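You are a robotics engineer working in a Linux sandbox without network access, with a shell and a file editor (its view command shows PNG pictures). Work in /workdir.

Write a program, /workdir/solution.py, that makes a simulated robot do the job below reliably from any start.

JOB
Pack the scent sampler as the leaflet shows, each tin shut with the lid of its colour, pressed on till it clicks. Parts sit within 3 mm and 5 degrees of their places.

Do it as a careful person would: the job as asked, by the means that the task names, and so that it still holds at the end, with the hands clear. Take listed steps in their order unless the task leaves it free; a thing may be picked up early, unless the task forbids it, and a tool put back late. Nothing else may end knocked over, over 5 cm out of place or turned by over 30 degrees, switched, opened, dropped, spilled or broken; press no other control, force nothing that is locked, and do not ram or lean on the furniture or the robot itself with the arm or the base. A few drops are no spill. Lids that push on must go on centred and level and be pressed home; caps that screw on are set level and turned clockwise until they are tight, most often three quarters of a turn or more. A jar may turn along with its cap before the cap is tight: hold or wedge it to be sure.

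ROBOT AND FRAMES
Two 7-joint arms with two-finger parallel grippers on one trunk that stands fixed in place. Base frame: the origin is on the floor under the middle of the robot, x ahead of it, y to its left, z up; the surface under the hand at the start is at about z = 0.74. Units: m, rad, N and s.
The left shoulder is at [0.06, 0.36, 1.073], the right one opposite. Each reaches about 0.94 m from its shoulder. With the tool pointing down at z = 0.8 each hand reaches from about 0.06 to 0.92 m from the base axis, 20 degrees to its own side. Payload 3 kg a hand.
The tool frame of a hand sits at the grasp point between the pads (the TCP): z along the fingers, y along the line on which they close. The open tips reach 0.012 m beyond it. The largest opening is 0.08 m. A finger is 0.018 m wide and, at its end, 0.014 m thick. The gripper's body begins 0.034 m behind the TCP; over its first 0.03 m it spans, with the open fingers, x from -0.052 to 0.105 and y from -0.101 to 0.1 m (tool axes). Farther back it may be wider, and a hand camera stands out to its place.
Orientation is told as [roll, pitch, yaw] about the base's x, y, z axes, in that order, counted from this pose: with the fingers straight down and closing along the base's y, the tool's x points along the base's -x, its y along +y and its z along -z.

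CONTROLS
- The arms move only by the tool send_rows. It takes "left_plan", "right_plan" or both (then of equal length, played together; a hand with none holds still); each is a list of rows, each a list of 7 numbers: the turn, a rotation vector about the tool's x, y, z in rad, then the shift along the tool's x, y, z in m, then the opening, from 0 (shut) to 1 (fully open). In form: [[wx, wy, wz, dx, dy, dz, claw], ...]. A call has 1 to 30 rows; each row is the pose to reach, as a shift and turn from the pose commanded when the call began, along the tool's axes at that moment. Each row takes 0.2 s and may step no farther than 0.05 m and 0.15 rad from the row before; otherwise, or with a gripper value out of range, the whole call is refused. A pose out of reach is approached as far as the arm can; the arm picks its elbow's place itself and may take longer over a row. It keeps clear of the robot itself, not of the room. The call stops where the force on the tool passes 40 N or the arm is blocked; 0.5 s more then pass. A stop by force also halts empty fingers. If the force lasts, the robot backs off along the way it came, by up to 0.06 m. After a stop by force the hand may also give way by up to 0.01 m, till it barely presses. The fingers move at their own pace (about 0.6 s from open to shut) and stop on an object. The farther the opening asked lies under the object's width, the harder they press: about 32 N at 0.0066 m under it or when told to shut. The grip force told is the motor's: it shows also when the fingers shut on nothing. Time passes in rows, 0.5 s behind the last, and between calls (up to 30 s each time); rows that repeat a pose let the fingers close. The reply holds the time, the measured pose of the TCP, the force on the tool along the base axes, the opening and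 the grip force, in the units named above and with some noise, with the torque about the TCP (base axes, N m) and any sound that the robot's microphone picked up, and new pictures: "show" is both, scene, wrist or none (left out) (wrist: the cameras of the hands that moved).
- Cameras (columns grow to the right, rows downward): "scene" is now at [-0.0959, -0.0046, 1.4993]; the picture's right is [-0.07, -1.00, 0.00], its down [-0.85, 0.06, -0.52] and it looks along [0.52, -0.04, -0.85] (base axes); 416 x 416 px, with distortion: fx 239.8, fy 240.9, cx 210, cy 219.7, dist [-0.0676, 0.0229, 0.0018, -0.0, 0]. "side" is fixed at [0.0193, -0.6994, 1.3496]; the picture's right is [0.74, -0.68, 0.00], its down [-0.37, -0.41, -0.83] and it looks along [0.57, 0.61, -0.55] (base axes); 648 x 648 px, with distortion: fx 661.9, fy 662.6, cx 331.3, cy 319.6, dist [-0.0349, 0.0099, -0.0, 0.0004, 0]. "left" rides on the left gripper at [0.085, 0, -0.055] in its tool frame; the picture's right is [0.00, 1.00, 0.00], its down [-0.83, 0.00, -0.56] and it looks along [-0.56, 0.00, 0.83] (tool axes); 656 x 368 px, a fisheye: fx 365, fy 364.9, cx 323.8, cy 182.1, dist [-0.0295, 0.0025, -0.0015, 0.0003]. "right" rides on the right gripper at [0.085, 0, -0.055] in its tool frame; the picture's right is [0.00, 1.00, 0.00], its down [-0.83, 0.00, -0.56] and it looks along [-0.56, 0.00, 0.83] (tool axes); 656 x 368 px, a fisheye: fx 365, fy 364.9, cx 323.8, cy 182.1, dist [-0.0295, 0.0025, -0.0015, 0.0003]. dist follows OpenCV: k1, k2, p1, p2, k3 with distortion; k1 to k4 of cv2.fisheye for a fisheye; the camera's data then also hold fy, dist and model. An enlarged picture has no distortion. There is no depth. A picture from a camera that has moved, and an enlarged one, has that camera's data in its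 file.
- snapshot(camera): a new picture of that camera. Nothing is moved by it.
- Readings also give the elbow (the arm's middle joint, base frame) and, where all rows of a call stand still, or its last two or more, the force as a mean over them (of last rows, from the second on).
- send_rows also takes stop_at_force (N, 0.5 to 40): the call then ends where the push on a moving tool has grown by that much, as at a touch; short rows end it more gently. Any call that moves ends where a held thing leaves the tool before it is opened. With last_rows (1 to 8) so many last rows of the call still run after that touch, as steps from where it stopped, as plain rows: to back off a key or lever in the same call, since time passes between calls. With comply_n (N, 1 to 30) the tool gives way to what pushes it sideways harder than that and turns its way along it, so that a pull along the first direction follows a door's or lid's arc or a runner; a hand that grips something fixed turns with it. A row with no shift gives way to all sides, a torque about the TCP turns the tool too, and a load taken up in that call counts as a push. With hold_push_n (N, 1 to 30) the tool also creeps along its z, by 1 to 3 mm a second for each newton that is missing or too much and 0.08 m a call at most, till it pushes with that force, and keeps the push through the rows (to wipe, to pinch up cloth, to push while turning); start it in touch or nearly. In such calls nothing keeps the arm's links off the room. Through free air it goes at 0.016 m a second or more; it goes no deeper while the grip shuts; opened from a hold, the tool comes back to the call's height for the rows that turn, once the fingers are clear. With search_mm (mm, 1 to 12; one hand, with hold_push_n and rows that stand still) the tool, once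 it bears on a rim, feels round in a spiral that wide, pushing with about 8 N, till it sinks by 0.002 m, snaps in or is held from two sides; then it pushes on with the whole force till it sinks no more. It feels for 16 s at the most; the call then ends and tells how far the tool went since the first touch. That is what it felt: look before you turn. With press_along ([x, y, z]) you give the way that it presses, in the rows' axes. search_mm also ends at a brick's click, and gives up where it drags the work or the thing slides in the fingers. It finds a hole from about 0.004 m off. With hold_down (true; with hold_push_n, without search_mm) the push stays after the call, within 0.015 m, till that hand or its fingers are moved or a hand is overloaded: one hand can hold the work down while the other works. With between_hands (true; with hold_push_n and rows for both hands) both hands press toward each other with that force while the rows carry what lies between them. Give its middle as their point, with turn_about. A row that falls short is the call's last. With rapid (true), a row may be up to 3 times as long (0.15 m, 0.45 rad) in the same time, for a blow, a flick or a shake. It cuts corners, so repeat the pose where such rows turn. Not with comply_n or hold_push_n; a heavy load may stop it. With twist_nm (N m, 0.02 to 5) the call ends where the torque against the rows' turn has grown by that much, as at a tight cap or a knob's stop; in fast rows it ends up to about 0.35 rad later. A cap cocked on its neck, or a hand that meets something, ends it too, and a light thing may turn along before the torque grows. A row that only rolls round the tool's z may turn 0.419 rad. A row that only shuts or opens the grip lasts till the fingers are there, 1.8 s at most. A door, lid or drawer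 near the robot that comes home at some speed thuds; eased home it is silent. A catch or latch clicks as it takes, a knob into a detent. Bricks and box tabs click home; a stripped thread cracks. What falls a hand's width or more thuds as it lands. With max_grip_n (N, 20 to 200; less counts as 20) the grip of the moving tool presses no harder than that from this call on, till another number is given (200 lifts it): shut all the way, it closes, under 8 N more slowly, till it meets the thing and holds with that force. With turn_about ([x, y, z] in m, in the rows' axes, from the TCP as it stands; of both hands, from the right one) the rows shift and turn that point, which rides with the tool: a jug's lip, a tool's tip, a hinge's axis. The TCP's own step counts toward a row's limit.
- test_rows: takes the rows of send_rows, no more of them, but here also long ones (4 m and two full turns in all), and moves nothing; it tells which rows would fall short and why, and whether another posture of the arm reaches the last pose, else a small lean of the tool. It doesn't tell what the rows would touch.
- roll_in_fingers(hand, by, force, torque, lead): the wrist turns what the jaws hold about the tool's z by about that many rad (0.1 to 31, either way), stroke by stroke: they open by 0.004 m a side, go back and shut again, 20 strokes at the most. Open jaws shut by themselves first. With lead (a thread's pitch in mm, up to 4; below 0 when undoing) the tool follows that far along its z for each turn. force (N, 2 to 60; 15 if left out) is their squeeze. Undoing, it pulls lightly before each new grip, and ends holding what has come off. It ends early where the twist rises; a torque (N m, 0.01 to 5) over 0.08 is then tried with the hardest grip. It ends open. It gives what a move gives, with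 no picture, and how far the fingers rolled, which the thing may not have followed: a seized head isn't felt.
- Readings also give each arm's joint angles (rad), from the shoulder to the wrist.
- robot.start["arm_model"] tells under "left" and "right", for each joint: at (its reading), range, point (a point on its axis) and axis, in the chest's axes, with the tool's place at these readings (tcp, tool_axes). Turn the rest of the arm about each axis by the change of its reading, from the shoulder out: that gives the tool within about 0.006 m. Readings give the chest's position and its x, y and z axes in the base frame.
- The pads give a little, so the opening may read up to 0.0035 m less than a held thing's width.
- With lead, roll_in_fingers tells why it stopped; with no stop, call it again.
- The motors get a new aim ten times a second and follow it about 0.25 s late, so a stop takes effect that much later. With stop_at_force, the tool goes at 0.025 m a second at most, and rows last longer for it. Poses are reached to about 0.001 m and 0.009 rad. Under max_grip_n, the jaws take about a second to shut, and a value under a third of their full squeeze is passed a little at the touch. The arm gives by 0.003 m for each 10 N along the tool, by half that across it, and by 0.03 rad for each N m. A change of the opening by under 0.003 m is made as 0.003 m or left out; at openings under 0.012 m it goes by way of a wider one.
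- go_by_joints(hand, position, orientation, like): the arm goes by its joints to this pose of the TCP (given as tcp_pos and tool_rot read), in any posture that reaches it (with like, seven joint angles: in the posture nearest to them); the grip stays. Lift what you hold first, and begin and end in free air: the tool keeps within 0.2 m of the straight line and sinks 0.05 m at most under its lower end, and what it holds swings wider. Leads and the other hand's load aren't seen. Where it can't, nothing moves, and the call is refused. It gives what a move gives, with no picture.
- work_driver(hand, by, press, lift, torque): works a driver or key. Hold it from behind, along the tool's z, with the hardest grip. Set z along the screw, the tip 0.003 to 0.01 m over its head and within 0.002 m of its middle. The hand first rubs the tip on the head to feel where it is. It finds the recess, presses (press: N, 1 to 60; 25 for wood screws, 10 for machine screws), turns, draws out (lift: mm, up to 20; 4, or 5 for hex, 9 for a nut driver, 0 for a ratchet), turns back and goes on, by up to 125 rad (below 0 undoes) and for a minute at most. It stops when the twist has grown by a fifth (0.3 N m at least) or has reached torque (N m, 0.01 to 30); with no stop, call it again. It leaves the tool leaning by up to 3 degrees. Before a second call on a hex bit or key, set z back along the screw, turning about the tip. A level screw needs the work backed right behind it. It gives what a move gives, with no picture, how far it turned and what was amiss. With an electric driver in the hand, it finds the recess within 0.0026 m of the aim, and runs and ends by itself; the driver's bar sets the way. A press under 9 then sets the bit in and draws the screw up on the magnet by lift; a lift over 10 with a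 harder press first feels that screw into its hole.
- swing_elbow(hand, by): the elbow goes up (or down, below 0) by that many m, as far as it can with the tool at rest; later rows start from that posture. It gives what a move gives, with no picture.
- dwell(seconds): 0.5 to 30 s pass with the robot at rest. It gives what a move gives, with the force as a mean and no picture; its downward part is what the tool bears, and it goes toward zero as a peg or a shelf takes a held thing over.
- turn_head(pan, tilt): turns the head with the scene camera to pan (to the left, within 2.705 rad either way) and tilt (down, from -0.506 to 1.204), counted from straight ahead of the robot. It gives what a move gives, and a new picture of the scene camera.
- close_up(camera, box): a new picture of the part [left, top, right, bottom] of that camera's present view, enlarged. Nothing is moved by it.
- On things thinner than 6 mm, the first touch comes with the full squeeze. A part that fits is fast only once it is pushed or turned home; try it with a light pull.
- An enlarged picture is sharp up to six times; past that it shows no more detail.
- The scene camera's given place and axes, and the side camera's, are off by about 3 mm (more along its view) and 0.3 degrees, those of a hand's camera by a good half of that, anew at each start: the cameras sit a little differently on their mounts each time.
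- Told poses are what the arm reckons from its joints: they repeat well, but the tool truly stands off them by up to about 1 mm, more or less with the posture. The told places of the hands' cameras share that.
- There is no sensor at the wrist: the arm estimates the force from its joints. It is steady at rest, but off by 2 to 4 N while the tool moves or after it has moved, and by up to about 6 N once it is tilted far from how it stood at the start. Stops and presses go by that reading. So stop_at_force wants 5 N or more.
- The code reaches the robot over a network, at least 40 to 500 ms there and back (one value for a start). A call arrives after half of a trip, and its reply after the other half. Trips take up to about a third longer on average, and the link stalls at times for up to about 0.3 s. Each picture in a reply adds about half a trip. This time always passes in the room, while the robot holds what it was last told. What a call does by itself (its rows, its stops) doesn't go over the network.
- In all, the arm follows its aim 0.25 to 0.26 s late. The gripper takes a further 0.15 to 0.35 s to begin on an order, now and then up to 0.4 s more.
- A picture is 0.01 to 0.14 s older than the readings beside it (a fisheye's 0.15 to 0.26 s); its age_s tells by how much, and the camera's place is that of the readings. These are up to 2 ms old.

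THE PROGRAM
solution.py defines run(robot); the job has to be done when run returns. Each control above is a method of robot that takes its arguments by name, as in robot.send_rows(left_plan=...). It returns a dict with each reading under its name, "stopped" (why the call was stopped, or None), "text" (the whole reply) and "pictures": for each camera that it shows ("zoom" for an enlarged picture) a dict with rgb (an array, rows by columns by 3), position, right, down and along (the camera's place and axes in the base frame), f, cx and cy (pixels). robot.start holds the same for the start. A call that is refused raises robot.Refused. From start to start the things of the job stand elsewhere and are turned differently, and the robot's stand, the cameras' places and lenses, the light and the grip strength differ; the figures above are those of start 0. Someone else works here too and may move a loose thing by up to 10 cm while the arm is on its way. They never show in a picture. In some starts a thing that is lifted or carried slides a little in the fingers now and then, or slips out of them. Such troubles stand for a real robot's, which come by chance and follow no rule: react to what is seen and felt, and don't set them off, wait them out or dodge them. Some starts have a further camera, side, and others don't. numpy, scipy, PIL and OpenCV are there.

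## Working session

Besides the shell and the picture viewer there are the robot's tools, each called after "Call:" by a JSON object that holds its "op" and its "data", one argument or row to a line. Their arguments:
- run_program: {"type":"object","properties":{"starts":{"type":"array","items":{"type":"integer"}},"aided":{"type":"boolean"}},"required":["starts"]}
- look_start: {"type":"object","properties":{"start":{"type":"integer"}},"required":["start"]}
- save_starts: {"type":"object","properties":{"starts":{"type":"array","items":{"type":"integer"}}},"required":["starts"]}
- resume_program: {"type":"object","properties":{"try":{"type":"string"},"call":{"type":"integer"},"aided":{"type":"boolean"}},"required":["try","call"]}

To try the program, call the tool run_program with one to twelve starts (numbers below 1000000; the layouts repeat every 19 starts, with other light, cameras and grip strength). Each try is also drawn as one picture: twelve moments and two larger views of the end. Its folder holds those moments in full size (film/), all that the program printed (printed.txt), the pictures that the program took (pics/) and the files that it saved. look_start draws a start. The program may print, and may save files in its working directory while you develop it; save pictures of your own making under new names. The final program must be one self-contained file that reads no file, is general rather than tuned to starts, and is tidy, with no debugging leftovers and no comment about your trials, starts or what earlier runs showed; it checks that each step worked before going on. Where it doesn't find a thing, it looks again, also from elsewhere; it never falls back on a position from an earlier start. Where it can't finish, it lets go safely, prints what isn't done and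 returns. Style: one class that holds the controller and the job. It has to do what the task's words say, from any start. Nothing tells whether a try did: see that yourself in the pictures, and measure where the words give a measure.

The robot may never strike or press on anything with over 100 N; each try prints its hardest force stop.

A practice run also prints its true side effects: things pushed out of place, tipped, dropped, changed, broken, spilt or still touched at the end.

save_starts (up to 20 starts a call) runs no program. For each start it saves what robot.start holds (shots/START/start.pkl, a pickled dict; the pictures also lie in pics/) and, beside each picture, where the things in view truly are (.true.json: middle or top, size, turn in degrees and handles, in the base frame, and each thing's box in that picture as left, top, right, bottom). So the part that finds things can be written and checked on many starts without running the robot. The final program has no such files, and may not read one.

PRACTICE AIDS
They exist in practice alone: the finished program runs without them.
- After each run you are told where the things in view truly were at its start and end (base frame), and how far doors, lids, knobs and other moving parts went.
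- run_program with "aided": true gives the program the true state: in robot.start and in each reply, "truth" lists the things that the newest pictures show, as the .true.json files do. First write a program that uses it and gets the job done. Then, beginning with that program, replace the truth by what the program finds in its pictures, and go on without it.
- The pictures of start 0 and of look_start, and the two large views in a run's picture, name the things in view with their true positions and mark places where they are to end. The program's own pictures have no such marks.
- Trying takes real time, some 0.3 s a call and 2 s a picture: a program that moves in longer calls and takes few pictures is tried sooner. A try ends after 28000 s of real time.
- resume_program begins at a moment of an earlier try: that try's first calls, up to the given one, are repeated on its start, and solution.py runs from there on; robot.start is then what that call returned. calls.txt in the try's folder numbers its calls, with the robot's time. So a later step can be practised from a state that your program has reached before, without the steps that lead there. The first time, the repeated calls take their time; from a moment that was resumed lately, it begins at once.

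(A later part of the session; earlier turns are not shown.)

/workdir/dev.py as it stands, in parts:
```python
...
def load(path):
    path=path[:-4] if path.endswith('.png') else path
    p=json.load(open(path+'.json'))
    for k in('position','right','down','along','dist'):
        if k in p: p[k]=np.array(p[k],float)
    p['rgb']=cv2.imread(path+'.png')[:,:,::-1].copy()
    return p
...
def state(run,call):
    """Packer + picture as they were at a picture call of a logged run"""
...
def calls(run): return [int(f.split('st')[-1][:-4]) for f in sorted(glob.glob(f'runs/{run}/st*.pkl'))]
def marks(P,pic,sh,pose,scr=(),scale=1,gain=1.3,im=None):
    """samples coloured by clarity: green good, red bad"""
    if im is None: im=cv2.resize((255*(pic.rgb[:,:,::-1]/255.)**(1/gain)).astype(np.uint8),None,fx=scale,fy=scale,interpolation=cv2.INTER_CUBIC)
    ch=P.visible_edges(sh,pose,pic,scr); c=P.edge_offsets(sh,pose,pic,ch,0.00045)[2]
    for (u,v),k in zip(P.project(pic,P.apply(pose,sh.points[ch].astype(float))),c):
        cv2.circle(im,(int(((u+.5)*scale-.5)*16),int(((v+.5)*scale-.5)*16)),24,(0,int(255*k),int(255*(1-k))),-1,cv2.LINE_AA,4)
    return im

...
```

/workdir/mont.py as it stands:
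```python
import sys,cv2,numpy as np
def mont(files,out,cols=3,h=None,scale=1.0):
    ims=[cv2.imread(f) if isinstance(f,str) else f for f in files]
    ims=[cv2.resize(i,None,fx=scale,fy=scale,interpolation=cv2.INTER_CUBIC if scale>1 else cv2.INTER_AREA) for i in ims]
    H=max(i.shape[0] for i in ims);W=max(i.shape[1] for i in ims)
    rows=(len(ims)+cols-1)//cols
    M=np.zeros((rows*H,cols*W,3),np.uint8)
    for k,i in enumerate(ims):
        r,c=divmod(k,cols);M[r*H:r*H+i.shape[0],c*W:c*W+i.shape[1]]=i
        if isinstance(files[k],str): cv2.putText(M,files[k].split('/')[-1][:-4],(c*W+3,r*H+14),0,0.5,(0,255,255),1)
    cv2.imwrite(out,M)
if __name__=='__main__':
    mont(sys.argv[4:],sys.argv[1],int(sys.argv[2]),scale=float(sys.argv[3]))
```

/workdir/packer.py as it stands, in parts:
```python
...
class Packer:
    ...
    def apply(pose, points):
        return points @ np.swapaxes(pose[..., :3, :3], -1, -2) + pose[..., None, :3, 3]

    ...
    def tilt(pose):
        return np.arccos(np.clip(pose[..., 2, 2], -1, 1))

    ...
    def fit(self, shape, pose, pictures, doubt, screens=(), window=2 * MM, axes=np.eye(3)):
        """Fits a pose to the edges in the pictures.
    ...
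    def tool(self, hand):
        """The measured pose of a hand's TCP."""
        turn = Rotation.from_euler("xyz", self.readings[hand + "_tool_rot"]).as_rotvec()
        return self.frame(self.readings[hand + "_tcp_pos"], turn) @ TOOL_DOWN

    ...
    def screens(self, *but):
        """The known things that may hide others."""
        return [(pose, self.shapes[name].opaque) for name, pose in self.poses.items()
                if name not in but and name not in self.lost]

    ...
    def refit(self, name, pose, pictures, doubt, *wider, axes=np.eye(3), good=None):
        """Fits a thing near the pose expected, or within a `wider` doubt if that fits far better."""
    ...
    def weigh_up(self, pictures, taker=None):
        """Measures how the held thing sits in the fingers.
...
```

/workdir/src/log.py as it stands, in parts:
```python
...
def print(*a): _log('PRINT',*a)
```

```bash
cd /workdir && cat > t48.py <<'E'
"""in-hand measure right after the first align view: narrow vs wide hypothesis against the truth"""
from dev import *
import sys,pickle,packer
MM=.001; np.set_printoptions(precision=1,suppress=True); ims=[]
NM={'cover':'case cover'}
kinds=sys.argv[1].split(',')
for pat in sys.argv[2:]:
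  for run in sorted(glob.glob('runs/'+pat)):
    run=run[5:]; cs=calls(run); last=None
    for a,b in zip(cs,cs[1:]):
        s=pickle.load(open(f'runs/{run}/st%03d.pkl'%a,'rb')); n=s['held']
        first=n and n!=last and b==a+1 and 'zoom' not in s['pic']
        if not n: last=None
        if first: last=n
        if not first or n.split()[-1] not in kinds: continue
        P,p=state(run,b); sh=P.shapes[n]; T=P.T[NM.get(n,n)][0]; k=P.poses[n].copy(); ax=P.tool(P.holder)[:3,:3]
        nar=P.refit(n,k,[p],np.array([1.5*MM,.7*MM,.3*MM,.002,.003,.008 if sh.period else 1e-6]),axes=ax)
        e=lambda pose:'%s t%.1f'%((P.apply(pose,sh.centre[None])[0]-T['centre'])*1000,np.degrees(P.tilt(pose)))
        P.weigh_up([p]); w=P.fit(sh,P.poses[n],[p],[1e-4]*3+[1e-3]*3,P.screens(n),.0005)
        print(run,b,n,P.holder[0],'true t%d'%T['tilt'],'| prior',e(k),'| narrow %.2f'%nar.score,e(nar.pose),'| got %.2f'%(w.edges*min(1,.7+w.paint)),e(P.poses[n]),flush=True)
        if 'start1014' in run and len(ims)<2: ims+=[marks(P,p,sh,q,P.screens(n)) for q in (nar.pose,P.poses[n])]
if ims: mont(ims,'v/a.png',2)
E
python t48.py bell '024*' '025*' '026*' '030*' | cut -c5-
```

```text
start46 515 snuffer bell r true t1 | prior [-0.2 -0.2  0. ] t0.1 | narrow 0.79 [-0.4  0.7  0.1] t0.1 | got 0.79 [-0.4  0.7  0. ] t0.1
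start47 690 snuffer bell r true t0 | prior [-0.3  0.5 -0. ] t0.1 | narrow 0.81 [ 0.5  0.6 -0.2] t0.2 | got 0.80 [ 0.5  0.6 -0. ] t0.2
start48 690 snuffer bell r true t1 | prior [0.7 0.8 0.1] t0.4 | narrow 0.85 [1.  0.9 0.4] t0.4 | got 0.84 [1.  0.9 0.1] t0.4
start48 709 snuffer bell r true t1 | prior [-0.3  1.7 -0.4] t0.3 | narrow 0.85 [-0.3  2.3 -0.4] t0.3 | got 0.85 [-0.3  2.3 -0.4] t0.3
start49 448 snuffer bell l true t1 | prior [ 0.7 -0.3 -0.4] t0.2 | narrow 0.80 [ 1.  -0.1 -0.4] t0.2 | got 0.80 [ 1.  -0.1 -0.4] t0.2
start50 447 snuffer bell l true t2 | prior [ 1.2 -0.3 -0.6] t0.8 | narrow 0.77 [ 1.6 -1.4 -0.4] t0.8 | got 0.77 [ 1.6 -1.4 -0.6] t0.8
start50 466 snuffer bell l true t1 | prior [ 1.8 -1.   0.1] t0.9 | narrow 0.83 [ 1.  -1.1  0.3] t0.9 | got 0.81 [ 1.  -1.1  0.1] t0.9
start50 485 snuffer bell l true t0 | prior [ 0.9 -1.1  0.3] t0.8 | narrow 0.83 [ 1.4 -1.   0.4] t0.8 | got 0.82 [ 1.4 -1.   0.3] t0.8
start57 546 snuffer bell l true t1 | prior [ 0.6 -0.1 -0.4] t0.2 | narrow 0.78 [ 1.5 -0.1 -0.3] t0.2 | got 0.78 [ 1.5 -0.1 -0.4] t0.2
start52 425 snuffer bell l true t1 | prior [-0.2 -0.5 -0.2] t0.1 | narrow 0.85 [ 0.2 -0.7 -0.1] t0.1 | got 0.84 [ 0.2 -0.7 -0.2] t0.1
start53 468 snuffer bell l true t0 | prior [-1.8  0.5 -0.6] t0.6 | narrow 0.83 [-1.   1.  -0.7] t0.6 | got 0.82 [-1.   1.  -0.6] t0.6
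start54 462 snuffer bell r true t2 | prior [ 0.   0.4 -1. ] t0.3 | narrow 0.76 [ 0.5  1.1 -0.7] t0.3 | got 0.72 [ 0.5  1.1 -1. ] t0.3
start55 471 snuffer bell l true t1 | prior [ 0.3 -0.3 -0.6] t0.5 | narrow 0.82 [ 0.7 -0.9 -0.4] t0.5 | got 0.82 [ 0.7 -0.9 -0.6] t0.5
start56 487 snuffer bell l true t1 | prior [ 0.8  0.2 -0.3] t0.7 | narrow 0.79 [ 1.3  0.4 -0.1] t0.7 | got 0.76 [ 1.3  0.4 -0.3] t0.7
start51 543 snuffer bell l true t0 | prior [ 0.5 -1.5  0.6] t0.3 | narrow 0.80 [ 0.8 -1.4  0.3] t0.3 | got 0.82 [ 0.8 -1.4  0.6] t0.3
start1004 474 snuffer bell l true t2 | prior [ 1.7  0.1 -1.2] t0.5 | narrow 0.77 [ 1.8 -0.8 -1. ] t0.5 | got 0.77 [ 1.8 -0.8 -1.2] t0.5
start1013 481 snuffer bell r true t1 | prior [ 0.7  1.  -3.5] t0.2 | narrow 0.62 [ 3.   2.3 -3.5] t0.2 | got 0.86 [ 0.  -0.5  2. ] t3.3
start1014 449 snuffer bell l true t1 | prior [-0.2 -0.6 -0.4] t0.2 | narrow 0.69 [ 0.4 -0.8 -0.1] t0.2 | got 0.83 [-1.8  1.1  3.2] t4.8
start1014 492 snuffer bell l true t2 | prior [ 0.  -0.4 -0.5] t0.1 | narrow 0.67 [-0.  -0.9 -0.2] t0.1 | got 0.85 [-1.8  1.1  3. ] t4.5
start1014 526 snuffer bell l true t0 | prior [ 0.2 -1.1 -0.1] t0.3 | narrow 0.74 [ 0.5 -1.   0.3] t0.3 | got 0.84 [-0.7  1.   2.5] t4.6
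start1014 570 snuffer bell l true t1 | prior [ 0.6  0.2 -0.5] t0.2 | narrow 0.64 [ 0.4 -0.6 -0.3] t0.2 | got 0.45 [-1.3 -0.7 -0.5] t2.2
start1016 460 snuffer bell r true t1 | prior [-0.7 -0.  -0.4] t0.3 | narrow 0.84 [ 0.7  0.3 -0.5] t0.2 | got 0.84 [ 0.7  0.3 -0.4] t0.2
```

View /workdir/v/a.png

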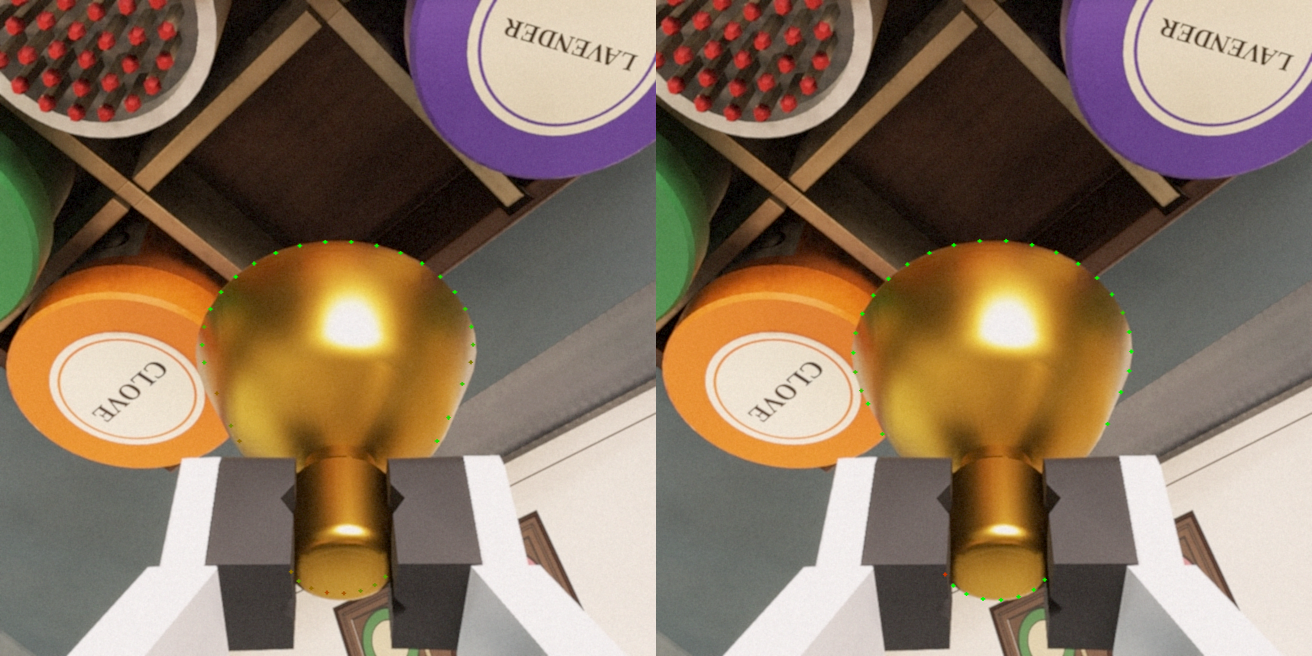

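```bash
cd /workdir && md5sum solution.py final_v1.py && wc -l solution.py && python -m py_compile solution.py && echo compiled && grep -nE "open\(|pickle|np\.load|imread|imwrite|truth|\.save|start [0-9]|TODO|debug|DEBUG|trial" solution.py; grep -nE "^(class|def|import|from) " solution.py; grep -n "print(" solution.py; sed -n 1,90p solution.py
```

```text
b5431bfc939188cacffa531e0f9b695b  solution.py
b5431bfc939188cacffa531e0f9b695b  final_v1.py
2169 solution.py
compiled
8:from contextlib import suppress
9:from itertools import islice, product
10:from types import SimpleNamespace as Record
12:import cv2
13:import numpy as np
14:from scipy.spatial import ConvexHull
15:from scipy.spatial.transform import Rotation
95:class Trouble(Exception):
99:class Shortfall(Trouble):
103:class Packer:
2168:def run(robot):
1671:        print(f"The {hand} camera does not show the fingers well; its told place is used.")
2119:                print(f"Trying again: {trouble}")
2162:            print(f"Stopped: {trouble}. Not done: "
"""Packs the scent sampler: dividers, tins, lids, match pot, snuffer bell and cover.

Things are found by fitting their outlines to the hand cameras' pictures. Each one is then
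moved with a grasp that is checked for reach and clearance, and is looked at again over its
place and after it is let go. Poses are 4 x 4 matrices in the base frame; a thing's own frame
has its origin in the middle of its underside, z up and its front (plate, label) toward -y.
"""
from contextlib import suppress
from itertools import islice, product
from types import SimpleNamespace as Record

import cv2
import numpy as np
from scipy.spatial import ConvexHull
from scipy.spatial.transform import Rotation

HANDS = ("left", "right")
OTHER = {"left": "right", "right": "left"}
UP = np.array([0.0, 0.0, 1.0])
TOOL_DOWN = np.diag([-1.0, 1.0, -1.0, 1.0])
MM = 0.001

# The leaflet's plan in the order of its steps: what each part goes on, and its x, y, z (mm) and
# turn (degrees) there.
CELLS = {"purple": (-58, 29), "orange": (58, 29), "green": (58, -29), "pink": (-58, -29)}
PLAN = {
    "long divider": ("case", 0, 0, 8, 0),
    "first short divider": ("case", -29, 0, 8, 90),
    "second short divider": ("case", 29, 0, 8, 90),
    **{colour + " tin": ("case", x, y, 8, 0) for colour, (x, y) in CELLS.items()},
    **{colour + " lid": (colour + " tin", 0, 0, 29.2, 0) for colour in CELLS},
    "match pot": ("case", 0, -29, 8, 0),
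    "snuffer bell": ("case", 0, 29, 8, 0),
    "cover": ("case", 0, 0, 8, 0),
}
DIVIDERS = list(PLAN)[:3]
WAYS = ("upright", "leaning", "fallen")

# The room and the things.
TABLE_TOP = 0.74
BOARD_TOP = TABLE_TOP + 12 * MM
WALL_HEIGHT = 21 * MM
LABEL_HALF_ANGLE = 48

# The arms and hands.
WIDEST_GAP = 0.08
LEAST_SPARE = 8 * MM
USUAL_POSTURE = np.array([0.3, 0.3, 0.0, 2.0, 0.0, 0.8, -0.8])
LEAST_ELBOW_BEND = 0.75
PRESS_SLANT = 0.3
SWING_HEIGHT = 1.0
MEETING_POINT = (0.47, 0.0, SWING_HEIGHT)
STAND_OFF = 0.09
PAD_OUTLINE = ((8.75, 3, 9.9), (8.75, 9.67, 9.9), (8.75, 9.67, -4.37), (-10.84, 9.67, -4.37),
               (-10.84, 3, -4.37))

# Leans of the fingers from upright (degrees) with which things may be held.
LEANS = (0, -12, 12, -24, 24)
STEEP_LEANS = (-45, 45)
SIDE_LEANS = (-70, 70, -90, 90, -112, 112, -135, 135)
UNDERHAND_LEANS = (180, 168, -168)

# Steps (mm) along and across an oblong part with which it feels for its place.
SIDE_STEPS = ((0, 0), (0, 1), (0, -1), (1.6, 0), (-1.6, 0), (1.6, 1), (-1.6, -1), (1.6, -1), (-1.6, 1))

# The parts of the table that are searched: their middle and half their size.
WORKING_AREA = ((0.62, -0.08), (0.32, 0.6))
LEAFLET_AREA = ((0.85, -0.1), (0.25, 0.35))

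# Rounds of views over the table: the camera's x, distance to the side, z, and the x it faces.
SURVEY_VIEWS = (((0.48, 0.17, 1.17, 0.56), (0.52, 0.27, 1.16, 0.76)),
                ((0.42, 0.3, 1.08, 0.52), (0.6, 0.15, 1.12, 0.72)),
                ((0.4, 0.14, 1.05, 0.62), (0.64, 0.36, 1.14, 0.7)))

# Scores with which the case shows clearly, and just well enough.
CLEAR_CASE, FAINT_CASE = 0.56, 0.4
GAMMA = 2.2

# How each paint may look: (hue, hue tolerance, least and most saturation, least value).
PAINTS = {
    "purple": [(275, 25, 0.30, 1.0, 0.05)],
    "orange": [(26, 11, 0.62, 1.0, 0.36)],
    "green": [(122, 28, 0.35, 1.0, 0.05)],
    "pink": [(348, 15, 0.33, 0.8, 0.25)],
    "cream": [(40, 180, 0.0, 0.46, 0.52)],
    "white": [(40, 180, 0.0, 0.42, 0.36)],
    "plain": [(40, 180, 0.0, 0.36, 0.02)],
    "red": [(6, 13, 0.48, 1.0, 0.10)],
    "brass": [(43, 14, 0.50, 1.0, 0.12)],
    "walnut": [(18, 8, 0.40, 0.85, 0.05)],
```

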